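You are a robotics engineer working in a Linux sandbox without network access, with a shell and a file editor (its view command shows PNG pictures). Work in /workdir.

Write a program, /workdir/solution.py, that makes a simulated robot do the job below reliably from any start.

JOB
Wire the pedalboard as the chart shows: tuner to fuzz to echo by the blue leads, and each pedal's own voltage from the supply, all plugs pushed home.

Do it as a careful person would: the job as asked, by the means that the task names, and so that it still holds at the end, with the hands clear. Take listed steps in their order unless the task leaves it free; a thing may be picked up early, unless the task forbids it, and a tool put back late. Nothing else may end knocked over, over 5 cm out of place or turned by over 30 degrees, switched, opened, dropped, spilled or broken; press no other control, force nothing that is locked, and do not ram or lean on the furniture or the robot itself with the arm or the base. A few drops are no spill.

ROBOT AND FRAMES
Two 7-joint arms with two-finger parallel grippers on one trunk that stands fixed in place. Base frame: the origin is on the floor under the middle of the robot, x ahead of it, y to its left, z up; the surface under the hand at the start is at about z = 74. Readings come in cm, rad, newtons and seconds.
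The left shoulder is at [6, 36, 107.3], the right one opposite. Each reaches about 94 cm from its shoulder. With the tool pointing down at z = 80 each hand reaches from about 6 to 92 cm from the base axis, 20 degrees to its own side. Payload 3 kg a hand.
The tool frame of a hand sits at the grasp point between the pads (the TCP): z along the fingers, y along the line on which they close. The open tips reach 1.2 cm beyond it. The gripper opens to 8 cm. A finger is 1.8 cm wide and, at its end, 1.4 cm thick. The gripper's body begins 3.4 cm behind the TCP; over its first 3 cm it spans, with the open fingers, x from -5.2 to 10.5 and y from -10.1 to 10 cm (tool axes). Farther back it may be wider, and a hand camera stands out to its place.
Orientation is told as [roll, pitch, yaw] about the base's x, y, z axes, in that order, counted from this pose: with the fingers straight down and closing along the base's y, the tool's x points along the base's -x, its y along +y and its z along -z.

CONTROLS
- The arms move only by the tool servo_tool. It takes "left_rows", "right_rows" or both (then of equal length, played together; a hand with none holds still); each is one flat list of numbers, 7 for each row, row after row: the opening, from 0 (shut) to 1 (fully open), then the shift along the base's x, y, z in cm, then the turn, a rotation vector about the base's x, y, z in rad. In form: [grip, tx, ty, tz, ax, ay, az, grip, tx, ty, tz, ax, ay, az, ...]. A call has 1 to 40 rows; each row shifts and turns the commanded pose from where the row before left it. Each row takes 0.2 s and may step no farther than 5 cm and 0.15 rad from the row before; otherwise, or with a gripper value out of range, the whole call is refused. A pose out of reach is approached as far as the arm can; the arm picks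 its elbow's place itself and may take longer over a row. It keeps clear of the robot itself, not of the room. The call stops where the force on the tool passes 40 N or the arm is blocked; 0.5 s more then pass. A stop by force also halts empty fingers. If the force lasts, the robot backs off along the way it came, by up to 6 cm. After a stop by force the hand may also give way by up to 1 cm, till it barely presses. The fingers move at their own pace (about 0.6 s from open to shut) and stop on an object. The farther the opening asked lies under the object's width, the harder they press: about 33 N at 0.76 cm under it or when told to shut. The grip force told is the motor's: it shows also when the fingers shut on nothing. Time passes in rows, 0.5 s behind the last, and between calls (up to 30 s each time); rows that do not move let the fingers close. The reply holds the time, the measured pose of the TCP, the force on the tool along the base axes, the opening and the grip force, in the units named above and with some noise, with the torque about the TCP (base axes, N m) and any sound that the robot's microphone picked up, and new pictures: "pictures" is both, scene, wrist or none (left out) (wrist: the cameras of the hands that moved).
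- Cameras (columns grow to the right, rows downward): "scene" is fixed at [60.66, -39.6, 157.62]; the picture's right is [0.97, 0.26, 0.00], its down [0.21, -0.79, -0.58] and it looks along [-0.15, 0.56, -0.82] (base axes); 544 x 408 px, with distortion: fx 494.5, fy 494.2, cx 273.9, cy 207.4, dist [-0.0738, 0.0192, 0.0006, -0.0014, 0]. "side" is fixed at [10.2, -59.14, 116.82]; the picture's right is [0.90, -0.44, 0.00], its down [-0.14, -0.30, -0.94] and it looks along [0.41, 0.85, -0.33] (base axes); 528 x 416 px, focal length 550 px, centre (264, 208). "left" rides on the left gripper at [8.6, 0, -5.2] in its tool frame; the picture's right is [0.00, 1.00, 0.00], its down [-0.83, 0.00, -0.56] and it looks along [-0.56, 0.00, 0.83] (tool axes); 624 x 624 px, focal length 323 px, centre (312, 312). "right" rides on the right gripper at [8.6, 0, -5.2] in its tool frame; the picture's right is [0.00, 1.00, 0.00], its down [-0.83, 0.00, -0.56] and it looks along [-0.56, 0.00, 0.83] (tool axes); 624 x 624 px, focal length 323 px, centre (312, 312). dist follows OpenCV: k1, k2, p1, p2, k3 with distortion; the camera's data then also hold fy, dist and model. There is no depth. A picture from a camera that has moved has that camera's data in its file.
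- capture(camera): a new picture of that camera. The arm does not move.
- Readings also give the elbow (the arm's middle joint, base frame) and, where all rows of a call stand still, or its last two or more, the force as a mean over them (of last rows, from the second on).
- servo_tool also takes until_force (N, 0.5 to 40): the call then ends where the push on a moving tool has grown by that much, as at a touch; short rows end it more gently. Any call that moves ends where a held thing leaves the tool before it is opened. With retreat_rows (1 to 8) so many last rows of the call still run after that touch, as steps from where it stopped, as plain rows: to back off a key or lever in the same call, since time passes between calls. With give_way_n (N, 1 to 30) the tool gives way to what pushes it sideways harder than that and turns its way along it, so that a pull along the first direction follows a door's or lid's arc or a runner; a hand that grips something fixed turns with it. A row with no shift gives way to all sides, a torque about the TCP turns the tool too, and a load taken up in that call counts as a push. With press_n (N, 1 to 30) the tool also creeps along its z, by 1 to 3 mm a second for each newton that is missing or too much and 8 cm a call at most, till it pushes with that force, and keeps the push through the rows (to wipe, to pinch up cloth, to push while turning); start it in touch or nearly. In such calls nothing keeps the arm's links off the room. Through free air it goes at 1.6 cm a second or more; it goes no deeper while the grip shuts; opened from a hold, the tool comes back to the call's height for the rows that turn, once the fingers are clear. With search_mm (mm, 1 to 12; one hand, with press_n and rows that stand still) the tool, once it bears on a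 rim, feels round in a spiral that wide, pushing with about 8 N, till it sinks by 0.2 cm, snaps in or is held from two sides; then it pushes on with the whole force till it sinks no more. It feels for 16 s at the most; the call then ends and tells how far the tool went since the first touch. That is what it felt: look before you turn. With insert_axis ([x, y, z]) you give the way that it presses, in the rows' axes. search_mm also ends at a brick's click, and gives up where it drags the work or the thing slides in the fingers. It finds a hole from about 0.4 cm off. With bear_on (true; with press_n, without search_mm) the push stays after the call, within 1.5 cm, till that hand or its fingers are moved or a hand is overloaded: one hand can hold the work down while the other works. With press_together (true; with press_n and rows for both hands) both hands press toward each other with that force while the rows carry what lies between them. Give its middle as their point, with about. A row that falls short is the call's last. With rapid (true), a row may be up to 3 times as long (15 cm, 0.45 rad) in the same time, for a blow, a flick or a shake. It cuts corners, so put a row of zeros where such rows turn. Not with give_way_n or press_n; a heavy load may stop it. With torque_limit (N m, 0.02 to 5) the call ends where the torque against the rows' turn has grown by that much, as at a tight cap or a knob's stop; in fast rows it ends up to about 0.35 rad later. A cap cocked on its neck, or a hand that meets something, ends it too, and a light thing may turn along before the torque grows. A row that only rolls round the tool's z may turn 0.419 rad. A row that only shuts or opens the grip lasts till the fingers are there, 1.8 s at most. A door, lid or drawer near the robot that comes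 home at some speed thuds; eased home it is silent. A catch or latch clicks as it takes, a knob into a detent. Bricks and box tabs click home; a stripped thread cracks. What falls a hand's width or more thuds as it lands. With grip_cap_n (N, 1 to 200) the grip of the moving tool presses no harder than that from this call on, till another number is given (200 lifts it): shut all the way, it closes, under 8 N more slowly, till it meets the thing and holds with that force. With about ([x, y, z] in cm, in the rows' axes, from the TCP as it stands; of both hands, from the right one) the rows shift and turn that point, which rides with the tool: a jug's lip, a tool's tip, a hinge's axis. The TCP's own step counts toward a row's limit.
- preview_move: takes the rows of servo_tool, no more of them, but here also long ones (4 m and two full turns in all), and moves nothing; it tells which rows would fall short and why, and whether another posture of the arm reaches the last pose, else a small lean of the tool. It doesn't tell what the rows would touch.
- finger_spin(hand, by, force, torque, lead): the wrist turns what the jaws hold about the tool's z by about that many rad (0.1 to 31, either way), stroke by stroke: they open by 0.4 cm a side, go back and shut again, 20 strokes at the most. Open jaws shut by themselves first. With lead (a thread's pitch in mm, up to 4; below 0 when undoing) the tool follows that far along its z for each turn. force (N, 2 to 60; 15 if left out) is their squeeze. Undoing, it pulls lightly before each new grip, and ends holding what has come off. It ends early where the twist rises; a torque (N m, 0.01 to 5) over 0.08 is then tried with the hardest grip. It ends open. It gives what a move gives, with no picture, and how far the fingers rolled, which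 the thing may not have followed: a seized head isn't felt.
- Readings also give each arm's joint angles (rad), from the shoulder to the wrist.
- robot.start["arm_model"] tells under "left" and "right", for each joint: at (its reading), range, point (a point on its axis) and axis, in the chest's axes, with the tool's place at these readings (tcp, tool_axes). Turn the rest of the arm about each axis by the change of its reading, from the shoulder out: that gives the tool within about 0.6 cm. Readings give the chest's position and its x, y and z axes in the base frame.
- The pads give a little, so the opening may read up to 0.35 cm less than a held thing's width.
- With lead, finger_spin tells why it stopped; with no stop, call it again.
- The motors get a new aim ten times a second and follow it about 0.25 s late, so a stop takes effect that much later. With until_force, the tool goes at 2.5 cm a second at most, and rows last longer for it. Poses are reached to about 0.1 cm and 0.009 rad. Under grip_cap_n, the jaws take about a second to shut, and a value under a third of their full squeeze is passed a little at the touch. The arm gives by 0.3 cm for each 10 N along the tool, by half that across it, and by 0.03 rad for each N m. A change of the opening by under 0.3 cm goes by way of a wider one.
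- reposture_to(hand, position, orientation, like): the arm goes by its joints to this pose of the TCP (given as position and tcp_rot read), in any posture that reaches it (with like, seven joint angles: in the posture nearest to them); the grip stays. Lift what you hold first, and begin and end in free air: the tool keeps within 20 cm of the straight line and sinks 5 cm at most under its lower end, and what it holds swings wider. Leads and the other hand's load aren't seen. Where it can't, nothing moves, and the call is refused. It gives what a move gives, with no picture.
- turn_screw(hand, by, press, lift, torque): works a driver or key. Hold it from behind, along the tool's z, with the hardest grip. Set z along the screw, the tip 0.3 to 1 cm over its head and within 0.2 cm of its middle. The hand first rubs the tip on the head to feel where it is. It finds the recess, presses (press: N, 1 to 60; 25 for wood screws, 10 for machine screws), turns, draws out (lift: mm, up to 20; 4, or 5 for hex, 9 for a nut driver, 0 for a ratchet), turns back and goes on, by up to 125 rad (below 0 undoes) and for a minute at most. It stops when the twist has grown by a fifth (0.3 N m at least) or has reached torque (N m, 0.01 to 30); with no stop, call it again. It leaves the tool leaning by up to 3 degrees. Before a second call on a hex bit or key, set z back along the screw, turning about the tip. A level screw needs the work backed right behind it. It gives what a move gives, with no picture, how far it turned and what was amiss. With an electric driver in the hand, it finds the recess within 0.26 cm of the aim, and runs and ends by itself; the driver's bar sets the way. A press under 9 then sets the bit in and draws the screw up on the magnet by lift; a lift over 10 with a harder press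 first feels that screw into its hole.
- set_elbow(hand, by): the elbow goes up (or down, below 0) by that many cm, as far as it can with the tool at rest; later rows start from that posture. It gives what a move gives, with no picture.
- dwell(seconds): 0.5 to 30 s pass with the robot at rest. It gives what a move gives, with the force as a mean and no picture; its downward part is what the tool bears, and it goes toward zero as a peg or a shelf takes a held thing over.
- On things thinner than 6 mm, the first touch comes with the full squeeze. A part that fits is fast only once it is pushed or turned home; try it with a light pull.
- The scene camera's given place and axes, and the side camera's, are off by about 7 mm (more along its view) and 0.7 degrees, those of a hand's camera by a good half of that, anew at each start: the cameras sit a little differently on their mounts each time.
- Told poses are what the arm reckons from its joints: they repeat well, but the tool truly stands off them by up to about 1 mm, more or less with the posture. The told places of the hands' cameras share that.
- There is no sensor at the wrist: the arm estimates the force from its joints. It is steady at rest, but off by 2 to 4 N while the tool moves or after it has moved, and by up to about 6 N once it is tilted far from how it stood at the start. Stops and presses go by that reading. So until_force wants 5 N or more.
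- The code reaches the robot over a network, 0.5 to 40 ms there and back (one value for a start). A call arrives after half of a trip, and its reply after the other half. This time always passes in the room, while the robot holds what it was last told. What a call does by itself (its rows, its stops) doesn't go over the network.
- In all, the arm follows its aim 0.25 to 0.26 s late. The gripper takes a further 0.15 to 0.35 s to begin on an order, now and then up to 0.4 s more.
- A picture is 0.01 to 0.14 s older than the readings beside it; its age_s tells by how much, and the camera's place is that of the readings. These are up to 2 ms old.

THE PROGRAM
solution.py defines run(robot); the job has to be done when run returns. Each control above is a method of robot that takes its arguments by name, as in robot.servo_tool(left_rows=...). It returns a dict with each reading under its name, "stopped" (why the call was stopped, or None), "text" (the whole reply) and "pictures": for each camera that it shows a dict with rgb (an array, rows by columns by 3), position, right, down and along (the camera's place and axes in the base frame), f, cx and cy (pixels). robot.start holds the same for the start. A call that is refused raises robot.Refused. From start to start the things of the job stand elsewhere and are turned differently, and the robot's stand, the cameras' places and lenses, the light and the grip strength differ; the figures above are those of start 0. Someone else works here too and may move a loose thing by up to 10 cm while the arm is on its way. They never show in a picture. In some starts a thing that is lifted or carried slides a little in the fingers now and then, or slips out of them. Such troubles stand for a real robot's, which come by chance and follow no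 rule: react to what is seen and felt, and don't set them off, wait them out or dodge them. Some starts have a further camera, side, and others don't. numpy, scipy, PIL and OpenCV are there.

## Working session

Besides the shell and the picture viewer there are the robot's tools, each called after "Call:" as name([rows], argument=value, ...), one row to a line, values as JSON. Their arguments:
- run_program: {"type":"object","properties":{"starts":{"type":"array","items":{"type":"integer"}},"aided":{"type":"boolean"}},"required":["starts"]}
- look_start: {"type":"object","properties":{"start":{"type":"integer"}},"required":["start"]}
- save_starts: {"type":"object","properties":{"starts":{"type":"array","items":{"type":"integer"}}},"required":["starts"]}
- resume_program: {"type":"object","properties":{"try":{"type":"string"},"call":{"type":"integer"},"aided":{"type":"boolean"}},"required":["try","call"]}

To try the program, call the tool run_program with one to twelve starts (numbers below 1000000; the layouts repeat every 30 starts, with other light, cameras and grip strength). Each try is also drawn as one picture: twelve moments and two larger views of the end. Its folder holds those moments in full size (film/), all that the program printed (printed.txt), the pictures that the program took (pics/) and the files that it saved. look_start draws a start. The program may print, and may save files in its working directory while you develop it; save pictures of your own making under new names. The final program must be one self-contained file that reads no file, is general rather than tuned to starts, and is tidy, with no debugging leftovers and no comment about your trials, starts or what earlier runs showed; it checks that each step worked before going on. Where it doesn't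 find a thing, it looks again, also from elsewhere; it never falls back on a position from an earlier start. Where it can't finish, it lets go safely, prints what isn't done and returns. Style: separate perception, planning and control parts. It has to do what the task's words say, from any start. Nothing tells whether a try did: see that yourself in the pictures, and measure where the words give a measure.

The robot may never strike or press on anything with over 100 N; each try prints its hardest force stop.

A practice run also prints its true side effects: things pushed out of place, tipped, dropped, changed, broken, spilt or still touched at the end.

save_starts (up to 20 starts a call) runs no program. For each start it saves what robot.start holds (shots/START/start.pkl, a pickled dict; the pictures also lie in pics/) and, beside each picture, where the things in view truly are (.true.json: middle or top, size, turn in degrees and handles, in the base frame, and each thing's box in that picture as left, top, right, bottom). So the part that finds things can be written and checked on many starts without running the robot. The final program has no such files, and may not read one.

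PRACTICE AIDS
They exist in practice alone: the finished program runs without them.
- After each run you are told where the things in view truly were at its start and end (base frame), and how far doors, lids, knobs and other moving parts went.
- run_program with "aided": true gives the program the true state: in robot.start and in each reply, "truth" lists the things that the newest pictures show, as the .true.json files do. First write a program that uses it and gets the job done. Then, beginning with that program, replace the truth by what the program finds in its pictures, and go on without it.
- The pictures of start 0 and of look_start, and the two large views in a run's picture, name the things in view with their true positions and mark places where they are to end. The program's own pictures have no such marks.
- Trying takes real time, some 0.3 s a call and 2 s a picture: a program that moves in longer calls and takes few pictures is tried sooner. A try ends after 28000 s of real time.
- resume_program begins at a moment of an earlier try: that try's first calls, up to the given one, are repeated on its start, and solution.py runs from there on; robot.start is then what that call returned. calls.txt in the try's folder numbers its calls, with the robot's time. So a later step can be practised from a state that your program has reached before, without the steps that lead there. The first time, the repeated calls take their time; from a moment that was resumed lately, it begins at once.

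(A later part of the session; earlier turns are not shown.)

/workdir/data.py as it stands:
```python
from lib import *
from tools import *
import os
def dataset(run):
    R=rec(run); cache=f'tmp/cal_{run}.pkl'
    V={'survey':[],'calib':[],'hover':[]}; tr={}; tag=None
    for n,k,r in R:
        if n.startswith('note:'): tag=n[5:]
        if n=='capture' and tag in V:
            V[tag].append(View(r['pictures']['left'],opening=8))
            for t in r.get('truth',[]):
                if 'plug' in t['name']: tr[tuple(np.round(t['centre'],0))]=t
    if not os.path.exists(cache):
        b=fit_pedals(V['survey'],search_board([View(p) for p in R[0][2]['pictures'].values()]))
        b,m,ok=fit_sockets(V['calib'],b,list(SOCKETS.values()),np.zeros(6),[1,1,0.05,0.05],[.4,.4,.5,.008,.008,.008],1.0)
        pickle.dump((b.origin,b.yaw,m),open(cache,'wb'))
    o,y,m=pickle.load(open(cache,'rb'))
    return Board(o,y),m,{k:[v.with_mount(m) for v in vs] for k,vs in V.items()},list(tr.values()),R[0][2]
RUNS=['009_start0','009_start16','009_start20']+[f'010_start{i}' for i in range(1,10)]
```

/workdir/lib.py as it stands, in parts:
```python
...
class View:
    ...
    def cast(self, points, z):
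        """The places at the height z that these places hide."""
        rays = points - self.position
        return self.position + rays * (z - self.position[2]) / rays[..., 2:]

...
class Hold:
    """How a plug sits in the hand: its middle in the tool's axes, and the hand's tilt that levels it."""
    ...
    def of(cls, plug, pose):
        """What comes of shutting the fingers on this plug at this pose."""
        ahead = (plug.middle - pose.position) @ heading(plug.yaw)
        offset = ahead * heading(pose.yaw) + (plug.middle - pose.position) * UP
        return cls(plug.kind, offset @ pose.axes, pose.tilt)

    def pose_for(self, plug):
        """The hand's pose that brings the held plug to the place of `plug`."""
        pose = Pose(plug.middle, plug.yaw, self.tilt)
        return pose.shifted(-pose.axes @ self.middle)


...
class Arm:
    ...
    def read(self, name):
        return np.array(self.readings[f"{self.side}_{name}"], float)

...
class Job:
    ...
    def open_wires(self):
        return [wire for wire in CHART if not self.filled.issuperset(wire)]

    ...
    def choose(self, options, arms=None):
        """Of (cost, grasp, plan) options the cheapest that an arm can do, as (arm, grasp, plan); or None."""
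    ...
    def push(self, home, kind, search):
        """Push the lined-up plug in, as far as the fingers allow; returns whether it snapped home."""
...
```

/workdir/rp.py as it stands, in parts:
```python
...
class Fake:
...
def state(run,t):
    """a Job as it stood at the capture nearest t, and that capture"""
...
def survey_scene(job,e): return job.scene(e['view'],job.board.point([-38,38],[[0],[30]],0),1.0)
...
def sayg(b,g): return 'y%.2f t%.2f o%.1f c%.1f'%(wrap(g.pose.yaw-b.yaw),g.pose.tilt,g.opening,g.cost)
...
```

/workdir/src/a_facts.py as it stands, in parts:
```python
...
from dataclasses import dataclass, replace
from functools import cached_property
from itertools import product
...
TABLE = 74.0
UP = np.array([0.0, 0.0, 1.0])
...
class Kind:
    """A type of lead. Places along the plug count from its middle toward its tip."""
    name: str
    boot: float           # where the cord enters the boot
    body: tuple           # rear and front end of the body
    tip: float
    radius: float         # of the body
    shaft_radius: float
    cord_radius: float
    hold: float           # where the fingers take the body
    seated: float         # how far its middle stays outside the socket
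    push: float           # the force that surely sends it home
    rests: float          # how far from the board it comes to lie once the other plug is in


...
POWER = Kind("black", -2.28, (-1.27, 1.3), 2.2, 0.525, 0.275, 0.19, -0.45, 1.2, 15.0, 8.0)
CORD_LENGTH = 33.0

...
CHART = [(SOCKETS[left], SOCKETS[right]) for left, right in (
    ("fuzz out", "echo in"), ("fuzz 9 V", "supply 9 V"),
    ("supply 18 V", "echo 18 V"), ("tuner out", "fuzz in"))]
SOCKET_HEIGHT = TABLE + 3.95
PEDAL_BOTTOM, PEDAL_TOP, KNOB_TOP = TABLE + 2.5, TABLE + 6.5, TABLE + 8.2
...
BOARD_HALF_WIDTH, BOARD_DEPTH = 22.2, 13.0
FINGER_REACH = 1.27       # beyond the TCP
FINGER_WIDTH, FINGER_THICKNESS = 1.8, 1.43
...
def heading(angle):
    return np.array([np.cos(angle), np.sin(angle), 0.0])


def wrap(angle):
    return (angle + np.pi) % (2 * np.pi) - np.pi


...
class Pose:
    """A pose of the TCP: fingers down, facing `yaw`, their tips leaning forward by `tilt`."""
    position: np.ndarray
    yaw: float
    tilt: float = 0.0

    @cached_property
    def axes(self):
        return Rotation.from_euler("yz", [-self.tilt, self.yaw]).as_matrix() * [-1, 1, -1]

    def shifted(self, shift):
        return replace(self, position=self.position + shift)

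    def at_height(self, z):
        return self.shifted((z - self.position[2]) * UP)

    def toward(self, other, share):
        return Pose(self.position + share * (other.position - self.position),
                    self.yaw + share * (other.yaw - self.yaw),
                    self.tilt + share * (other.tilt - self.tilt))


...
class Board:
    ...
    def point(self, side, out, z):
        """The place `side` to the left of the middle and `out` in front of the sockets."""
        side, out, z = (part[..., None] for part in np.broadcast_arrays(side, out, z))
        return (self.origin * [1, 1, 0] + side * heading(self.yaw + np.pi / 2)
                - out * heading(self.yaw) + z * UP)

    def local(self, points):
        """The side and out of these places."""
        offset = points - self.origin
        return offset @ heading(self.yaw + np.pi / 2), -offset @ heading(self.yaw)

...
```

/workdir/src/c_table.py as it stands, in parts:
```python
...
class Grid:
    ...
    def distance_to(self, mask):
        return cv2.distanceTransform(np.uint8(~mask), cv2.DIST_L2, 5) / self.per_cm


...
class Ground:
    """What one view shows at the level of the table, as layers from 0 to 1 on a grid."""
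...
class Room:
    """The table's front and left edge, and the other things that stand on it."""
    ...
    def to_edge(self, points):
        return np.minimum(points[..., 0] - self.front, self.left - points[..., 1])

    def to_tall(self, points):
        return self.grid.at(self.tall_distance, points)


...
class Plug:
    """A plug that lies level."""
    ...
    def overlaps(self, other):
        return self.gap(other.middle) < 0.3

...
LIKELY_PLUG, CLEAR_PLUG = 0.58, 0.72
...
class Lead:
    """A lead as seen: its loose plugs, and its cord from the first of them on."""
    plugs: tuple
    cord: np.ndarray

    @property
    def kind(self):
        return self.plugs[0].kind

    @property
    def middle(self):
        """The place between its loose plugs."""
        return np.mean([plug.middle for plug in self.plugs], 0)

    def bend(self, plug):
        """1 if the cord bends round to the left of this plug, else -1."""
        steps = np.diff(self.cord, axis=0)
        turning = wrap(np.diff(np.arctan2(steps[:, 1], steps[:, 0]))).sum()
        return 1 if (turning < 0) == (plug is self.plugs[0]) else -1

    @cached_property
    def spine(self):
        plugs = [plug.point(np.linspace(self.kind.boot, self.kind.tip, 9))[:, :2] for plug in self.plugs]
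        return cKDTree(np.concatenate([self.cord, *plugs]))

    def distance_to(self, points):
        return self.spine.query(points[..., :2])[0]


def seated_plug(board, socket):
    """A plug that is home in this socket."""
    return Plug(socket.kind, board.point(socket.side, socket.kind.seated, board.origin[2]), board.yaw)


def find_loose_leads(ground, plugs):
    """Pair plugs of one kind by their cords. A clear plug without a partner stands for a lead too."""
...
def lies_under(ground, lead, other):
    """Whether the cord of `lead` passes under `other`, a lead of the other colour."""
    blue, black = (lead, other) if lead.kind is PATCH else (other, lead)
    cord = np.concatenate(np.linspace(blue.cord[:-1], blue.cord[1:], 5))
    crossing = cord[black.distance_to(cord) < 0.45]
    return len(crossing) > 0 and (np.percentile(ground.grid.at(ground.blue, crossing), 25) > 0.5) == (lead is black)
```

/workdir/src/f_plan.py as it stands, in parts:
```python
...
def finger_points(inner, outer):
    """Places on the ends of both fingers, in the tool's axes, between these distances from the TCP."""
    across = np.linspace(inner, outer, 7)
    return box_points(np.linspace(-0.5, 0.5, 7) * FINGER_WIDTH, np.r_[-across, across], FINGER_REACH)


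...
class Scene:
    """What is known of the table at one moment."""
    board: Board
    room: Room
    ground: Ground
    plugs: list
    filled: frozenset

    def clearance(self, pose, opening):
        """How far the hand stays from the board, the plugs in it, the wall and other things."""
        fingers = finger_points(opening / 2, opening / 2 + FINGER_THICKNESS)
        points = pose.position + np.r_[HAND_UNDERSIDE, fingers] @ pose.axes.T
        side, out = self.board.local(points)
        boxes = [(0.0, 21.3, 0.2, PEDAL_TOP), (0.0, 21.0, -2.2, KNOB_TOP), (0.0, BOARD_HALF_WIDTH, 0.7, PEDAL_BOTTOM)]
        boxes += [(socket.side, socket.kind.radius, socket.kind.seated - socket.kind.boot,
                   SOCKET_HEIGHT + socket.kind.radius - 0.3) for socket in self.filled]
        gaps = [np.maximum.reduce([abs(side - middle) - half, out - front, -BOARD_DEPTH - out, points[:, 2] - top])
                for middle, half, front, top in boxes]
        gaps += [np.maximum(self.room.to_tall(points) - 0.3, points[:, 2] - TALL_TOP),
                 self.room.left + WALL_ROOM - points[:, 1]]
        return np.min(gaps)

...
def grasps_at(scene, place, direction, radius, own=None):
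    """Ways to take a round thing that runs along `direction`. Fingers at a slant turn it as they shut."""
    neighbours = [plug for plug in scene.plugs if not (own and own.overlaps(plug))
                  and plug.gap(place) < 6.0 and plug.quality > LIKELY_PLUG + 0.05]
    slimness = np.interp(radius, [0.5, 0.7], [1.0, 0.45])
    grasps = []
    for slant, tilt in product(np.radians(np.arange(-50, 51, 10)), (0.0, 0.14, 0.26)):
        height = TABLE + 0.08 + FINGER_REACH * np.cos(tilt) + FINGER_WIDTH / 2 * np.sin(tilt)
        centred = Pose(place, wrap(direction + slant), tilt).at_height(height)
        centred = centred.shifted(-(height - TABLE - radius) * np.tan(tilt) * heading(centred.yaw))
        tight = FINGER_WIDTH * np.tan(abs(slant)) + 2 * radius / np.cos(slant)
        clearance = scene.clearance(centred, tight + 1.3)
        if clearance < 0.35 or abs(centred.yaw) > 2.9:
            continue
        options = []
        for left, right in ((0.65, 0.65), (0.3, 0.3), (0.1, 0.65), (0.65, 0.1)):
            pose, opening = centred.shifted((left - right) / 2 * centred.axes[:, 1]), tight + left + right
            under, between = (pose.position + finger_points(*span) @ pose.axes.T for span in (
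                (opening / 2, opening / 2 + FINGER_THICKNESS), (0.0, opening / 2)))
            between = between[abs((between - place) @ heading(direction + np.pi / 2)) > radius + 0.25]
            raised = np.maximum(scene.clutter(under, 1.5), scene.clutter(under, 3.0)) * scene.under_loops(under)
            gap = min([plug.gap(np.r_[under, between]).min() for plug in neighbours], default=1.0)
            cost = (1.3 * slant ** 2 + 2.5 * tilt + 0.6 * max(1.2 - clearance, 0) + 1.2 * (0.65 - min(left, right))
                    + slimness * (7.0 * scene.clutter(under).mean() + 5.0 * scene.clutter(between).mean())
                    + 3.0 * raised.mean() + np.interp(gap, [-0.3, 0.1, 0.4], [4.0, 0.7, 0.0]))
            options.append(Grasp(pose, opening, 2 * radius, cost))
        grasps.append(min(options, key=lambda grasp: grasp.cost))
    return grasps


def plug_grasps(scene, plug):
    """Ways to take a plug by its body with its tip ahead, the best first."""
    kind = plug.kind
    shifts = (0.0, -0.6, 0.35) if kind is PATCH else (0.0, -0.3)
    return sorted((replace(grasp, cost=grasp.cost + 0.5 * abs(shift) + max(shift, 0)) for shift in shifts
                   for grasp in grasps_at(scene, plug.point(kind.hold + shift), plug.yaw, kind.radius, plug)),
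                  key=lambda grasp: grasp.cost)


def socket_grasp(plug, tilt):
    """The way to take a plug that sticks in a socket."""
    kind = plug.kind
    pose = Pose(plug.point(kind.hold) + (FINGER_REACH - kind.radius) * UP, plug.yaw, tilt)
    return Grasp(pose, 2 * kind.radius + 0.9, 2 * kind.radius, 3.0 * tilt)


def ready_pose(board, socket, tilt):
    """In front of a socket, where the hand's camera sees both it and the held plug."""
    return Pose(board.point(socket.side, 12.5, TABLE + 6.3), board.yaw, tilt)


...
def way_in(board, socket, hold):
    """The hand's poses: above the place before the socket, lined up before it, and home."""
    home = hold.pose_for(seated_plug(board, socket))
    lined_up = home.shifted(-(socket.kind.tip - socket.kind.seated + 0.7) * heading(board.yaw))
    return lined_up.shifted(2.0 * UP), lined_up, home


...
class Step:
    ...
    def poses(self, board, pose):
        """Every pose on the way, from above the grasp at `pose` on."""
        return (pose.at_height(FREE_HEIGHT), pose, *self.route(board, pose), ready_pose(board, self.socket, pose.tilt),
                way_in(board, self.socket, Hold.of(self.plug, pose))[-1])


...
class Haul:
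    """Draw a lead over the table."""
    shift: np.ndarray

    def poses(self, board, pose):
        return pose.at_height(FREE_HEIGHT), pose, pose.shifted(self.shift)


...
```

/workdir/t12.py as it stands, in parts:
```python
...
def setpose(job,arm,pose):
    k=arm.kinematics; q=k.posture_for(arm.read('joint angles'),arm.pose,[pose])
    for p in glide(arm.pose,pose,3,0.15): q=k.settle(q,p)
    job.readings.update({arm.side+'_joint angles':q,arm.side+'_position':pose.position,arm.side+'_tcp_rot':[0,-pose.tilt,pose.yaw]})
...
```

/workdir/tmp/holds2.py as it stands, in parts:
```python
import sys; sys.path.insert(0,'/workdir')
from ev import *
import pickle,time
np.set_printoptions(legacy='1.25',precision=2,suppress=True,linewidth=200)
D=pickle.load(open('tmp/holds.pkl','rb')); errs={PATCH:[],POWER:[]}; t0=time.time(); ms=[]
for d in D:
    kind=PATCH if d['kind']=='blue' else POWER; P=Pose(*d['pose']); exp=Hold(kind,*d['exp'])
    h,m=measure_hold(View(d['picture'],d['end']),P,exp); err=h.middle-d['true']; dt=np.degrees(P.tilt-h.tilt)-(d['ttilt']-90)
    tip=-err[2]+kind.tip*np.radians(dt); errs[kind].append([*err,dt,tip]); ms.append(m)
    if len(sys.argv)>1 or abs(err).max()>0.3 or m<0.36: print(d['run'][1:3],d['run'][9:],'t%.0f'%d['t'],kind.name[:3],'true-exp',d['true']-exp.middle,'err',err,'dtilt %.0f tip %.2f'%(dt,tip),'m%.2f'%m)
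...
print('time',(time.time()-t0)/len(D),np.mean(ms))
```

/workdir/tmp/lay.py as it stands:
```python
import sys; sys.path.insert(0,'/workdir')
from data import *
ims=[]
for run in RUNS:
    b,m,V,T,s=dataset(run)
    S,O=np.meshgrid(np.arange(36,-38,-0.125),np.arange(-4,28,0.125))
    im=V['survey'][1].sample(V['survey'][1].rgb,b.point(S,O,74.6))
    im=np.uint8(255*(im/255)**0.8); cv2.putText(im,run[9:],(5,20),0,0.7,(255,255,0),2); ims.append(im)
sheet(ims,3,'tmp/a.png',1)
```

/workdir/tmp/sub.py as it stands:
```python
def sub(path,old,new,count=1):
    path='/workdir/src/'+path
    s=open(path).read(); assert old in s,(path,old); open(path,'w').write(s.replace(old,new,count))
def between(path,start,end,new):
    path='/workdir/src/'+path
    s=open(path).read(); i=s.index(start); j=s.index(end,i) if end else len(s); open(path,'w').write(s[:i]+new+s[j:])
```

```bash
cd /workdir && cp -r src tmp/src_016
cat > src/f_grasp.py <<'E'
# ======================================================================================
# Planning: room for the hand, and grasps
# ======================================================================================

FAIR_GRASP = 3.0               # the highest cost of a grasp that is worth trying
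TALL_TOP = TABLE + 11.0
WALL_ROOM = 6.5                # the hand may reach so far past the table's left edge
LOOP_LENGTH = 17.5             # the cord of a finished wire reaches so far out


def box_points(xs, ys, z):
    return np.array(list(product(xs, ys, [z])))


HAND_UNDERSIDE = np.concatenate([
    box_points([-2.1, 0.0, 2.1], np.linspace(-10.1, 10.1, 15), -3.45),
    box_points([-5.2, -3.7], [-1.6, 1.6], -4.5),
    box_points([4.0, 6.5, 8.5, 10.5], [-2.6, 0.0, 2.6], -3.3)])


def finger_points(inner, outer):
    """Places on the ends of both fingers, in the tool's axes, between these distances from the TCP."""
    across = np.linspace(inner, outer, 7)
    return box_points(np.linspace(-0.5, 0.5, 7) * FINGER_WIDTH, np.r_[-across, across], FINGER_REACH)


def outside_loop(wire, side, out):
    """How far these places lie outside the loop that a wire's cord makes; below zero inside it."""
    left, right = wire
    half = np.interp(out, [6.0, 15.0, LOOP_LENGTH], [(left.side - right.side) / 2, 3.5, 1.0])
    beside = abs(side - (left.side + right.side) / 2) - half
    return np.where(out > LOOP_LENGTH, np.hypot(np.maximum(beside, 0), out - LOOP_LENGTH),
                    np.maximum(beside, out - LOOP_LENGTH))


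@dataclass(frozen=True, eq=False)
class Scene:
    """What is known of the table at one moment."""
    board: Board
    room: Room
    ground: Ground
    plugs: list
    filled: frozenset

    @property
    def wires(self):
        """The wires that are begun or finished."""
        return frozenset(wire for wire in CHART if self.filled.intersection(wire))

    def clearance(self, pose, opening):
        """How far the hand stays from the board, the plugs in it, the wall and other things."""
        fingers = finger_points(opening / 2, opening / 2 + FINGER_THICKNESS)
        points = pose.position + np.r_[HAND_UNDERSIDE, fingers] @ pose.axes.T
        side, out = self.board.local(points)
        boxes = [(0.0, 21.3, 0.2, PEDAL_TOP), (0.0, 21.0, -2.2, KNOB_TOP), (0.0, BOARD_HALF_WIDTH, 0.7, PEDAL_BOTTOM)]
        boxes += [(socket.side, socket.kind.radius, socket.kind.seated - socket.kind.boot,
                   SOCKET_HEIGHT + socket.kind.radius - 0.3) for socket in self.filled]
        gaps = [np.maximum.reduce([abs(side - middle) - half, out - front, -BOARD_DEPTH - out, points[:, 2] - top])
                for middle, half, front, top in boxes]
        gaps += [np.maximum(self.room.to_tall(points) - 0.3, points[:, 2] - TALL_TOP),
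                 self.room.left + WALL_ROOM - points[:, 1]]
        return np.min(gaps)

    def clutter(self, points):
        """How surely something lies on the table at these places."""
        return self.ground.grid.at(self.ground.solid, points)

    def raised_cords(self, points, own):
        """The cost of reaching down at these places, where cords slope from plugged plugs to the table."""
        side, out = self.board.local(points)
        near = np.any([abs(side - socket.side) < 1.5 + 0.3 * out for socket in self.filled], 0) & (out < 15.0)
        if not near.any():
            return 0.0
        rise = np.interp(out, [5.0, 15.0], [3.3, 0.0]) * [[0.75], [1.1]]
        seen = self.ground.view.cast(points * [1, 1, 0] + (Ground.LEVEL + rise)[..., None] * UP, Ground.LEVEL)
        cords = self.clutter(seen) * (own.gap(seen) > 0.2 if own else 1)
        return (near * cords.max(0) * np.interp(out, [9.0, 14.0], [16.0, 4.0])).mean()


@dataclass(frozen=True, eq=False)
class Grasp:
    pose: Pose
    opening: float
    width: float          # of what the fingers shut on
    cost: float


def grasps_at(scene, place, direction, radius, own=None):
    """Ways to take a round thing that runs along `direction`. Fingers at a slant turn it as they shut."""
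    neighbours = [plug for plug in scene.plugs if not (own and own.overlaps(plug))
                  and plug.gap(place) < 6.0 and plug.quality > LIKELY_PLUG + 0.05]
    slimness = np.interp(radius, [0.5, 0.7], [1.0, 0.45])
    grasps = []
    for slant, tilt in product(np.radians(np.arange(-50, 51, 10)), (0.0, 0.14, 0.26)):
        height = TABLE + 0.08 + FINGER_REACH * np.cos(tilt) + FINGER_WIDTH / 2 * np.sin(tilt)
        centred = Pose(place, wrap(direction + slant), tilt).at_height(height)
        centred = centred.shifted(-(height - TABLE - radius) * np.tan(tilt) * heading(centred.yaw))
        tight = FINGER_WIDTH * np.tan(abs(slant)) + 2 * radius / np.cos(slant)
        clearance = scene.clearance(centred, tight + 1.3)
        if clearance < 0.35 or abs(centred.yaw) > 2.9:
            continue
        options = []
        for left, right in ((0.65, 0.65), (0.3, 0.3), (0.1, 0.65), (0.65, 0.1)):
            pose, opening = centred.shifted((left - right) / 2 * centred.axes[:, 1]), tight + left + right
            under, between = (pose.position + finger_points(*span) @ pose.axes.T for span in (
                (opening / 2, opening / 2 + FINGER_THICKNESS), (0.0, opening / 2)))
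            between = between[abs((between - place) @ heading(direction + np.pi / 2)) > radius + 0.25]
            gap = min([plug.gap(np.r_[under, between]).min() for plug in neighbours], default=1.0)
            cost = (1.3 * slant ** 2 + 2.5 * tilt + 0.6 * max(1.2 - clearance, 0) + 1.2 * (0.65 - min(left, right))
                    + slimness * 7.0 * scene.clutter(under).mean() + 4.5 * scene.clutter(between).mean()
                    + scene.raised_cords(np.r_[under, between], own) + np.interp(gap, [-0.3, 0.1, 0.4], [4.0, 0.7, 0.0]))
            options.append(Grasp(pose, opening, 2 * radius, cost))
        grasps.append(min(options, key=lambda grasp: grasp.cost))
    return grasps


def best_first(grasps):
    return sorted(grasps, key=lambda grasp: grasp.cost)


def plug_grasps(scene, plug):
    """Ways to take a plug by its body with its tip ahead, the best first."""
    kind = plug.kind
    shifts = (0.0, -0.6, 0.35) if kind is PATCH else (0.0, -0.3)
    return best_first(replace(grasp, cost=grasp.cost + 0.5 * abs(shift) + max(shift, 0)) for shift in shifts
                      for grasp in grasps_at(scene, plug.point(kind.hold + shift), plug.yaw, kind.radius, plug))


def lead_grasps(scene, lead):
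    """Ways to take a lead anywhere: for each place along it, the best few."""
    kind = lead.kind
    places = [(plug.point(np.mean(kind.body)), plug.yaw, kind.radius, plug) for plug in lead.plugs]
    for before, place, after in zip(lead.cord[2::6], lead.cord[3::6], lead.cord[4::6]):
        if scene.ground.grid.at(scene.ground.cord(kind), place) > 0.6 and scene.room.to_edge(place) > 1.5:
            places.append((np.r_[place, TABLE], np.arctan2(*(after - before)[::-1]), kind.cord_radius, None))
    for place, direction, radius, own in places:
        grasps = [replace(grasp, cost=grasp.cost + 0.5 * (own is None)) for turn in (0.0, np.pi)
                  for grasp in best_first(grasps_at(scene, place, direction + turn, radius, own))[:3]]
        yield place, [grasp for grasp in best_first(grasps) if grasp.cost < FAIR_GRASP + 1.0]


def socket_grasp(plug, tilt):
    """The way to take a plug that sticks in a socket."""
    kind = plug.kind
    pose = Pose(plug.point(kind.hold) + (FINGER_REACH - kind.radius) * UP, plug.yaw, tilt)
    return Grasp(pose, 2 * kind.radius + 0.9, 2 * kind.radius, 3.0 * tilt)
E
cat > src/f_moves.py <<'E'
# ======================================================================================
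# Planning: the moves
# ======================================================================================

FREE_HEIGHT = TABLE + 13.0     # of the TCP: the hand passes over everything on the table
CARRY_HEIGHT = TABLE + 9.0
HANG_HEIGHT = TABLE + 39.0     # of the TCP: a lead hangs clear of the table
LAID_OUT = 8.0                 # the plugs of a lead that is laid down lie so far from the board


def ready_pose(board, socket, tilt):
    """In front of a socket, where the hand's camera sees both it and the held plug."""
    return Pose(board.point(socket.side, 12.5, TABLE + 6.3), board.yaw, tilt)


def watch_pose(board, socket):
    """Above a socket, where the hand's camera sees the plug in it."""
    return Pose(board.point(socket.side, 3.5, FREE_HEIGHT), board.yaw, 0.25)


def way_in(board, socket, hold):
    """The hand's poses: above the place before the socket, lined up before it, and home."""
    home = hold.pose_for(seated_plug(board, socket))
    lined_up = home.shifted(-(socket.kind.tip - socket.kind.seated + 0.9) * heading(board.yaw))
    return lined_up.shifted(2.0 * UP), lined_up, home


@dataclass(frozen=True, eq=False)
class Landing:
    """Lift a lead till it hangs, face the board and let it down at `side`. A leaning hand reaches farther.

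    The cord keeps its bend, so the lower plug comes to lie on that side of the held one.
    """
    side: float
    bend: int
    lean: float = 0.0

    def route(self, board, start):
        """The poses on the way up, and those on the way down."""
        def hanging(side, out, yaw):
            place = board.point(side, out, HANG_HEIGHT + 3.0 * self.lean) + (8.0 - 5.0 * self.lean) * heading(yaw)
            return Pose(place, yaw, max(start.tilt, self.lean))

        raised = start.at_height(CARRY_HEIGHT)
        lifted = hanging(np.clip(board.local(start.position)[0], -8.0, 8.0), 14.5, start.yaw)
        return ((raised, raised.toward(lifted, 0.75).at_height(TABLE + 22.0), lifted),
                (hanging(self.side, 13.0, board.yaw), self.end(board, start.tilt)))

    def end(self, board, tilt):
        return Pose(board.point(self.side, 10.0, TABLE + 7.0), board.yaw, tilt)

    def laid(self, board, tilt):
        """Where to put the held plug down beside the other one."""
        return Pose(board.point(self.side - 2.5 * self.bend, LAID_OUT + 1.0, TABLE + FINGER_REACH + 0.3 + tilt), board.yaw, tilt)


@dataclass(frozen=True, eq=False)
class Carry:
    """Take `plug` to `socket`, with its lead let down at `landing` first. Without a socket, lay it down there."""
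    plug: Plug
    socket: Socket
    landing: Landing = None

    def route(self, board, start):
        """The poses on the way up, and those on the way down."""
        if self.landing:
            return self.landing.route(board, start)
        return (start.at_height(FREE_HEIGHT),), (ready_pose(board, self.socket, start.tilt).at_height(FREE_HEIGHT),)

    def poses(self, board, pose):
        """Every pose on the way, from above the grasp at `pose` on."""
        up, down = self.route(board, pose)
        if self.socket is None:
            return pose.at_height(FREE_HEIGHT), pose, *up, *down, self.landing.laid(board, pose.tilt)
        home = way_in(board, self.socket, Hold.of(self.plug, pose))[-1]
        return pose.at_height(FREE_HEIGHT), pose, *up, *down, ready_pose(board, self.socket, pose.tilt), home


@dataclass(frozen=True, eq=False)
class Haul:
    """Draw a lead over the table."""
    shift: np.ndarray

    def poses(self, board, pose):
        return pose.at_height(FREE_HEIGHT), pose, pose.shifted(self.shift)


def laid_lead(board, kind, landing):
    """A lead as it will lie when it has been laid down: a U with its plugs toward the board."""
    middle, half, start = landing.side + 0.3 * landing.bend, -2.3 * landing.bend, LAID_OUT - kind.boot
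    leg, arc = np.arange(start, start + 13.0, 0.6), np.linspace(0, np.pi, 12)
    cord = board.point(middle + half * np.r_[1 + 0 * leg, np.cos(arc), -1 + 0 * leg],
                       np.r_[leg, start + 13.0 + 2.3 * np.sin(arc), leg[::-1]], 0.0)
    return Lead(tuple(Plug(kind, board.point(middle + sign * half, LAID_OUT + 1 - sign, TABLE), board.yaw)
                      for sign in (1, -1)), cord[:, :2])


def hauled_lead(lead, place, shift):
    """A lead as it will lie when it has been drawn by `shift` at `place`: it follows a pull, but hardly a push."""
    lever = place[:2] - lead.cord.mean(0)
    pulled = lever @ shift[:2] > 0.6 * np.linalg.norm(lever) * np.linalg.norm(shift)
    apart = 0.6 * abs(np.arange(len(lead.cord)) - np.linalg.norm(lead.cord - place[:2], axis=1).argmin())
    shares = np.interp(apart, [2.0, 16.0, CORD_LENGTH], [1.0, 0.75, 0.5] if pulled else [1.0, 0.2, 0.2])
    return Lead(tuple(replace(plug, middle=plug.middle + share * shift) for plug, share in zip(lead.plugs, shares[[0, -1]])),
                lead.cord + shares[:, None] * shift[:2])
E
cat > src/f_outlook.py <<'E'
# ======================================================================================
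# Planning: the order of the work
# ======================================================================================

LAY_COST, HAUL_COST, COVERED_COST, HARDEST = 2.0, 2.2, 6.0, 4.5
SCATTER = box_points([-1.5, 0.0, 1.5], [-1.5, 0.0, 1.5], 0.0)


def first_socket(wire, bend):
    """The socket to fill first, so that the other plug comes to lie toward its own."""
    return wire[1] if bend > 0 else wire[0]


class Outlook:
    """Weighs the next moves by how hard they leave the rest of the job.

    A plug is hard to take among the raised cords of finished wires, and a lead must not be lifted from under another.
    `tried` are earlier landings, as (socket, side), after which the other plug could not be taken.
    """

    def __init__(self, scene, leads, tried):
        self.scene, self.board, self.leads, self.tried = scene, scene.board, frozenset(leads), tried
        self.covers = {(upper, lower) for upper, lower in product(leads, leads)
                       if upper.kind is not lower.kind and lies_under(scene.ground, lower, upper)}
        for name in ("resting_plug", "room_cost", "loop_cost", "crowd_cost", "landing_cost", "trap_cost", "remainder"):
            setattr(self, name, cache(getattr(self, name)))

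    # ---- How hard a plug is to take; its place is known to within `doubt` times SCATTER ----

    def room_cost(self, plug, doubt):
        hand = Pose(plug.point(plug.kind.hold), plug.yaw).at_height(TABLE + FINGER_REACH)
        slant = next((abs(slant) for slant in (0.0, -0.45, 0.45, -0.85, 0.85)
                      if self.scene.clearance(replace(hand, yaw=plug.yaw + slant), 3.0) > 0.5), 2.0)
        return 1.3 * slant ** 2 + max(2.0 + 3.0 * doubt - self.scene.room.to_edge(plug.middle), 0)

    def loop_cost(self, plug, doubt, wire):
        side, out = self.board.local(plug.point([[plug.kind.hold], [plug.kind.boot]]) + doubt * SCATTER)
        outside = outside_loop(wire, side, out)
        return (np.interp(abs(outside), [1.8, 3.5], [4.5, 0.0]) * np.interp(out, [12.0, 17.0], [1.0, 0.5])
                + (1.0 + 2.0 * doubt) * (outside < 0)).mean()

    def crowd_cost(self, plug, doubt, lead):
        places = plug.point(plug.kind.hold) + doubt * SCATTER
        cords = 0.0 if plug in lead.plugs else np.interp(lead.distance_to(places), [1.8, 3.0], [1.0, 0.0])
        plugs = sum(np.interp(other.gap(places), [1.6, 2.8], [2.0, 0.0]) for other in lead.plugs if other is not plug)
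        return np.mean(cords * (0.8 if plug.kind is PATCH else 1.4) + plugs)

    def spot_cost(self, plug, doubt, wired, leads):
        return (self.room_cost(plug, doubt) + sum(self.loop_cost(plug, doubt, wire) for wire in wired)
                + sum(self.crowd_cost(plug, doubt, lead) for lead in leads))

    # ---- How hard a lead is to lift and to let down ----

    def trap_cost(self, lead, wire):
        return 0.8 * (outside_loop(wire, *self.board.local(np.c_[lead.cord, 0 * lead.cord[:, 0]])) < -1.0).any()

    def lift_cost(self, lead, wired, others):
        return (sum(self.trap_cost(lead, wire) for wire in wired) + 3.0 * (1 - lead.plugs[0].quality)
                + COVERED_COST * any((other, lead) in self.covers for other in others))

    def resting_plug(self, socket, offset):
        kind = socket.kind
        return Plug(kind, self.board.point(socket.side + offset, kind.rests, TABLE), self.board.yaw + kind.splay * offset)

    def landings(self, socket, bend, wired, others):
        """Where to let a lead down whose first plug goes to `socket`: (cost, side), the best first."""
        options = []
        for offset in bend * np.arange(9.0, 19.0, 1.5):
            side = socket.side + offset - bend * socket.kind.drift
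            cost = (self.spot_cost(self.resting_plug(socket, offset), 1.0, wired, others) + 0.12 * abs(abs(offset) - 13.5)
                    + sum(0.6 + 1.2 * (abs(side - old) < 2.5) for first, old in self.tried if first is socket))
            options.append((cost, side))
        return sorted(options)

    def landing_cost(self, wire, bend, wired, others):
        return self.landings(first_socket(wire, bend), bend, wired, others)[0][0]

    def remainder(self, wired, leads):
        """The cost of the best way to wire these leads."""
        totals = []
        for lead, wire in product(leads, CHART):
            if wire not in wired and wire[0].kind is lead.kind:
                others = leads - {lead}
                ways = [min(self.spot_cost(plug, 0.0, wired, leads), HARDEST) + self.landing_cost(wire, bend, wired, others)
                        + (LAY_COST + 1.0) * (bend != lead.bend(plug)) for plug in lead.plugs for bend in (1, -1)]
                totals.append(min(ways) + self.lift_cost(lead, wired, others) + self.remainder(wired | {wire}, others))
        return min(totals, default=0.0)

    def remainder_with(self, lead, moved, on_top):
        """The cost of the rest if `lead` lay as `moved`."""
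        others = self.leads - {lead}
        for other in others:
            if other.kind is not lead.kind and other.distance_to(moved.cord).min() < 1.0:
                self.covers.add((other, moved) if (other, lead) in self.covers and not on_top else (moved, other))
        return self.remainder(self.scene.wires, others | {moved})

    # ---- The next moves, each as (cost, grasp, move) ----

    def carries(self, plug, grasps, cost, socket, side, bend):
        for lean, grasp in product((0.0, 0.5), grasps):
            landing = Landing(side, bend, lean)
            ends = [landing.end(self.board, 0.0)] if socket else [landing.laid(self.board, 0.0)]
            if all(self.scene.clearance(end, 3.0) > 0.8 for end in ends):
                yield cost + 0.6 * lean, grasp, Carry(plug, socket, landing)

    def first_plugs(self, lead, plug, grasps, wires):
        """Ways to begin one of these wires with this plug."""
        wired, others, bend = self.scene.wires, self.leads - {lead}, lead.bend(plug)
        for wire in wires:
            if wire[0].kind is lead.kind:
                later = self.lift_cost(lead, wired, others) + self.remainder(wired | {wire}, others)
                socket = first_socket(wire, bend)
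                for cost, side in self.landings(socket, bend, wired, others)[:4]:
                    yield from self.carries(plug, grasps, later + cost, socket, side, bend)

    def lays(self, lead, plug, grasps):
        """Ways to lay a lead down anew by this plug."""
        cost = LAY_COST + self.lift_cost(lead, self.scene.wires, self.leads - {lead})
        for side in np.arange(-18.0, 25.0, 3.0):
            landing = Landing(side, lead.bend(plug))
            laid = laid_lead(self.board, lead.kind, landing)
            risk = 0.5 * sum(self.spot_cost(end, 0.7, self.scene.wires, self.leads - {lead}) for end in laid.plugs)
            yield from self.carries(plug, grasps, cost + risk + self.remainder_with(lead, laid, True), None, side, landing.bend)

    def hauls(self, lead):
        """Ways to draw a lead over the table."""
        scene, fingers = self.scene, box_points(*[np.arange(-1.5, 1.6, 0.5)] * 2, 0.0)
        shifts = [length * heading(self.board.yaw + k * np.pi / 4) for length in (5.0, 9.0) for k in range(8)]
        for (place, grasps), shift in product(lead_grasps(scene, lead), shifts):
            moved, way = hauled_lead(lead, place, shift), np.linspace(0.2, 1, 5)[:, None] * shift
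            grasps = [grasp for grasp in grasps
                      if all(scene.clearance(grasp.pose.shifted(part + 0.6 * UP), grasp.opening) > 0.35 for part in way[::2])]
            if grasps and scene.room.to_edge(np.array([place + shift] + [plug.middle for plug in moved.plugs])).min() > 2.5:
                swept = (place + way[:, None] + fingers).reshape(-1, 3)
                cost = (HAUL_COST + 4.0 * (scene.clutter(swept) * (lead.distance_to(swept) > 1.1)).mean()
                        + scene.raised_cords(swept, None) + self.remainder_with(lead, moved, False))
                yield from ((cost, grasp, Haul(shift)) for grasp in grasps)

    def moves(self, wires, reluctance):
        """All ways to go on. Those that only move a lead cost `reluctance` more."""
        for lead in self.leads:
            shuffles = list(self.hauls(lead))
            for plug in lead.plugs:
                grasps = [grasp for grasp in plug_grasps(self.scene, plug)[:20] if grasp.cost < FAIR_GRASP]
                if grasps:
                    yield from self.first_plugs(lead, plug, grasps, wires)
                    shuffles += self.lays(lead, plug, grasps)
            yield from ((cost + reluctance, grasp, move) for cost, grasp, move in shuffles)
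E
mv src/f_plan.py tmp/f_plan_old.py
PYTHONPATH=tmp python - <<'E'
from sub import *
sub('a_facts.py','from functools import cached_property','from functools import cache, cached_property')
between('a_facts.py','    rests: float','CORD_LENGTH','''    rests: float          # once the other plug is in, it lies so far from the board,
    drift: float          # so far beyond where the lead was let down,
    splay: float          # and turned so much for each cm between the two


PATCH = Kind("blue", -3.75, (-2.8, 0.7), 3.7, 0.7, 0.32, 0.275, -1.25, 0.55, 19.0, 11.0, 6.5, 0.07)
POWER = Kind("black", -2.28, (-1.27, 1.3), 2.2, 0.525, 0.275, 0.19, -0.45, 1.2, 15.0, 7.0, 1.3, 0.035)
''')
between('c_table.py','    def bend(self, plug):','    @cached_property\n    def spine','''    @cached_property
    def turning(self):
        steps = np.diff(self.cord, axis=0)
        return wrap(np.diff(np.arctan2(steps[:, 1], steps[:, 0]))).sum()

    def bend(self, plug):
        """1 if the cord bends round to the left of this plug, else -1."""
        return 1 if (self.turning < 0) == (plug is self.plugs[0]) else -1

''')
between('c_table.py','    @property\n    def middle(self):','    @cached_property\n    def turning','')
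E
python build.py && cat > t13.py <<'E'
from t12 import *
from rp import say,sayg,state,survey_scene
import time
def tell(b,g,p):
    at='at %.0f,%.0f '%b.local(g.pose.position)+sayg(b,g)
    if isinstance(p,Haul): return 'haul w%.1f '%g.width+at+' by %.0f,%.0f'%b.local(b.origin+p.shift)
    return '%s %s>%s land %.0f bend %d lean %.1f'%(p.plug.kind.name,at,p.socket.name if p.socket else 'LAY',p.landing.side,p.landing.bend,p.landing.lean)
def plan(job,sc,top=0):
    b=job.board; t=time.time()
    leads=[l for kind in {w[0].kind for w in job.open_wires()} for l in find_loose_leads(sc.ground,[p for p in sc.plugs if p.kind is kind])]
    o=Outlook(sc,leads,[]); opts=list(o.moves(job.open_wires(),0.0)); t1=time.time(); c=job.choose(opts); t2=time.time()
    cost=c and [x[0]+x[1].cost for x in opts if x[1] is c[1] and x[2] is c[2]][0]
    print(''.join(l.kind.name[2]+str(len(l.plugs)) for l in leads),'cov%d'%sum(a in leads and z in leads for a,z in o.covers),'rem %.1f'%o.remainder(sc.wires,o.leads),c and (c[0].side[0],round(cost,1),tell(b,*c[1:])),len(opts),'%.0fs %.0fs'%(t1-t,t2-t1))
    if top:
        seen=set()
        for x,g,p in sorted(opts,key=lambda x:x[0]+x[1].cost):
            key=('h',tuple(np.round(g.pose.position/6))) if isinstance(p,Haul) else (p.plug,p.socket)
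            if key not in seen and len(seen)<top: seen.add(key); print('      %.1f'%(x+g.cost),tell(b,g,p))
if __name__=='__main__':
  np.set_printoptions(legacy='1.25')
  if len(sys.argv)>1:
    for arg in sys.argv[1:]:
        run,ts=arg.split(':')
        for t in ts.split(','):
            job,e=state(run,float(t)); print(run[1:],t,end=' '); plan(job,survey_scene(job,e),3)
  else:
   for run in RUNS:
    b,m,V,T,s=dataset(run); job=Job(Fake(s)); job.board=b; job.room=Room(V['survey'],b)
    setpose(job,job.right,Pose(np.array([42,-32,111.]),0.)); setpose(job,job.left,Pose(b.point(0,12,101),b.yaw,-0.15))
    print(run[9:],end=' '); plan(job,job.scene(V['survey'][1],b.point([-38,38],[[0],[30]],0),1.0))
E
python t13.py
```

```text
0 a2a1a1u2u2 cov1 rem 4.7 ('l', 5.5, 'blue at -23,8 y-1.90 t0.00 o3.3 c1.1>fuzz in land 16 bend 1 lean 0.0') 6741 11s 0s
16 a2u2u2 cov0 rem 7.1 ('l', 4.5, 'blue at -17,8 y-0.60 t0.14 o5.6 c1.5>echo in land -5 bend 1 lean 0.0') 4831 5s 0s
20 a2a2u2u2 cov1 rem 8.7 ('l', 7.5, 'haul w1.1 at 18,9 y-0.84 t0.00 o4.2 c1.0 by 6,6') 5339 8s 0s
1 a2a2u2u2 cov1 rem 13.2 ('l', 12.1, 'haul w1.4 at -12,8 y0.49 t0.00 o5.6 c1.1 by 6,6') 4746 8s 0s
2 a2a2u2u2 cov1 rem 4.7 ('l', 5.4, 'blue at -16,9 y-0.61 t0.00 o3.0 c0.3>echo in land -5 bend 1 lean 0.0') 8652 11s 0s
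3 a2a2u2u2 cov1 rem 6.9 ('l', 6.9, 'blue at 11,16 y1.39 t0.00 o2.7 c0.0>fuzz in land 16 bend 1 lean 0.0') 6427 10s 0s
4 a2a2u2u1u1 cov0 rem 6.8 ('l', 7.3, 'blue at -25,7 y-1.86 t0.00 o2.7 c0.0>echo in land -2 bend 1 lean 0.0') 6740 10s 0s
5 a2a2u2u2 cov1 rem 12.6 ('l', 13.4, 'blue at 15,18 y1.54 t0.00 o2.1 c1.5>tuner out land 9 bend -1 lean 0.0') 5223 8s 0s
6 a2a1a1u2u2 cov1 rem 5.8 ('l', 5.9, 'blue at -14,12 y-1.57 t0.00 o2.7 c0.0>echo in land -5 bend 1 lean 0.0') 6386 10s 0s
7 a2a2u2u2 cov0 rem 7.6 ('l', 5.8, 'blue at -23,12 y-1.21 t0.14 o2.7 c0.6>LAY land -15 bend 1 lean 0.0') 7492 9s 0s
8 a2a2u2u2 cov1 rem 9.1 ('l', 7.6, 'blue at -16,8 y-0.67 t0.14 o5.6 c1.9>fuzz in land 13 bend 1 lean 0.0') 5561 7s 0s
9 a2a2u2u2 cov1 rem 12.6 ('l', 10.7, 'haul w0.4 at 8,12 y1.12 t0.00 o1.7 c0.7 by 6,6') 6369 9s 0s
```

```bash
cd /workdir && python - <<'E'
s=open('t13.py').read()
s=s.replace("    if top:\n","""    if c and not isinstance(c[2],Haul) and c[2].socket:
        w=[w for w in CHART if c[2].socket in w][0]; l=[l for l in leads if c[2].plug in l.plugs][0]; seq(o,b,sc.wires|{w},o.leads-{l})
    else: seq(o,b,sc.wires,o.leads)
    if top:
""")
s=s.replace("def plan(","""def seq(o,b,wired,leads):
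    txt=[]
    while True:
        best=None
        for lead,wire in product(leads,CHART):
            if wire not in wired and wire[0].kind is lead.kind:
                others=leads-{lead}
                for plug in lead.plugs:
                    for bend in (1,-1):
                        parts=[min(o.spot_cost(plug,0.0,wired,leads),HARDEST),o.landing_cost(wire,bend,wired,others),(LAY_COST+1.0)*(bend!=lead.bend(plug)),o.lift_cost(lead,wired,others)]
                        tot=sum(parts)+o.remainder(wired|{wire},others)
                        if best is None or tot<best[0]: best=(tot,lead,wire,plug,bend,parts)
        if best is None: break
        _,lead,wire,plug,bend,parts=best
        txt.append('%s%+d(%.0f,%.0f)[%s]'%('BCDA'[CHART.index(wire)],bend,*b.local(plug.middle),' '.join('%.1f'%p for p in parts))); wired=wired|{wire}; leads=leads-{lead}
    print('        then',' '.join(txt))
def plan(""")
open('t13.py','w').write(s)
E
python t13.py; python tmp/lay.py
```

```text
0 u2u2a2a1a1 cov1 rem 4.7 ('l', 5.5, 'blue at -23,8 y-1.90 t0.00 o3.3 c1.1>fuzz in land 16 bend 1 lean 0.0') 6741 10s 0s
        then C-1(-14,12)[0.0 1.1 0.0 0.5] B-1(11,21)[0.0 0.4 0.0 1.1] D-1(-17,15)[0.0 0.5 0.0 0.4]
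16 u2u2a2 cov0 rem 7.1 ('l', 4.5, 'blue at -17,8 y-0.60 t0.14 o5.6 c1.5>echo in land -5 bend 1 lean 0.0') 4831 5s 0s
        then C+1(29,6)[0.0 0.4 0.0 0.1] A+1(12,15)[0.0 0.0 0.0 2.0]
20 u2u2a2a2 cov1 rem 8.7 ('l', 7.5, 'haul w1.1 at 18,9 y-0.84 t0.00 o4.2 c1.0 by 6,6') 5339 8s 0s
        then B+1(-13,9)[1.3 0.2 0.0 0.2] D-1(-25,16)[0.0 0.4 0.0 0.3] C+1(18,5)[4.5 0.5 0.0 1.0] A+1(21,13)[0.0 0.2 0.0 0.2]
1 u2u2a2a2 cov1 rem 13.2 ('l', 12.1, 'haul w1.4 at -12,8 y0.49 t0.00 o5.6 c1.1 by 6,6') 4746 8s 0s
        then A+1(-14,8)[4.5 0.5 0.0 0.3] C-1(9,10)[4.5 0.0 0.0 0.3] B-1(16,23)[0.0 1.0 0.0 0.3] D-1(-23,6)[0.9 0.5 0.0 0.4]
2 u2u2a2a2 cov1 rem 4.7 ('l', 5.4, 'blue at -16,9 y-0.61 t0.00 o3.0 c0.3>echo in land -5 bend 1 lean 0.0') 8652 11s 0s
        then D-1(-13,16)[0.6 0.6 0.0 1.8] C+1(25,8)[0.0 0.4 0.0 0.2] A+1(23,18)[0.0 0.0 0.0 0.2]
3 u2u2a2a2 cov1 rem 6.9 ('l', 6.9, 'blue at 11,16 y1.39 t0.00 o2.7 c0.0>fuzz in land 16 bend 1 lean 0.0') 6427 10s 0s
        then C-1(5,12)[0.0 0.6 0.0 0.3] B-1(-24,11)[2.0 1.1 0.0 0.4] D-1(-22,16)[0.0 0.4 0.0 1.3]
4 u2u1u1a2a2 cov0 rem 6.8 ('l', 7.3, 'blue at -25,7 y-1.86 t0.00 o2.7 c0.0>echo in land -2 bend 1 lean 0.0') 6740 11s 0s
        then D-1(10,7)[0.9 0.4 0.0 1.2] C+1(-16,18)[0.0 0.5 0.0 2.1] A+1(19,11)[0.0 0.4 0.0 0.2]
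5 u2u2a2a2 cov1 rem 12.6 ('l', 13.4, 'blue at 15,18 y1.54 t0.00 o2.1 c1.5>tuner out land 9 bend -1 lean 0.0') 5223 10s 0s
        then C-1(-9,12)[0.0 1.5 0.0 0.5] B-1(-13,4)[4.5 0.4 0.0 1.2] D-1(23,10)[0.3 0.6 0.0 1.8]
6 u2u2a2a1a1 cov1 rem 5.8 ('l', 5.9, 'blue at -14,12 y-1.57 t0.00 o2.7 c0.0>echo in land -5 bend 1 lean 0.0') 6386 11s 0s
        then D-1(26,5)[0.3 0.6 0.0 0.9] A+1(20,16)[0.0 0.0 0.0 0.2] C+1(-11,20)[1.3 1.8 0.0 0.3]
7 u2u2a2a2 cov0 rem 7.6 ('l', 5.8, 'blue at -23,12 y-1.21 t0.14 o2.7 c0.6>LAY land -15 bend 1 lean 0.0') 7492 10s 0s
        then C-1(17,11)[0.0 0.1 0.0 0.1] A+1(13,18)[0.0 0.0 0.0 1.3] B-1(-23,7)[4.5 0.4 0.0 0.5] D-1(-23,19)[0.0 0.5 0.0 0.4]
8 u2u2a2a2 cov1 rem 9.1 ('l', 7.6, 'blue at -16,8 y-0.67 t0.14 o5.6 c1.9>fuzz in land 13 bend 1 lean 0.0') 5561 8s 0s
        then C-1(4,14)[0.0 0.0 0.0 0.3] B-1(15,20)[0.1 0.6 0.0 0.4] D-1(-20,14)[0.0 0.5 0.0 1.1]
9 u2u2a2a2 cov1 rem 12.6 ('l', 10.7, 'haul w0.4 at 8,12 y1.12 t0.00 o1.7 c0.7 by 6,6') 6369 10s 0s
        then B+1(-9,12)[0.0 1.1 0.0 0.4] D+1(-9,19)[0.7 3.3 0.0 1.1] C+1(15,8)[0.9 0.5 3.0 1.2] A+1(23,12)[0.0 0.0 0.0 0.4]
```

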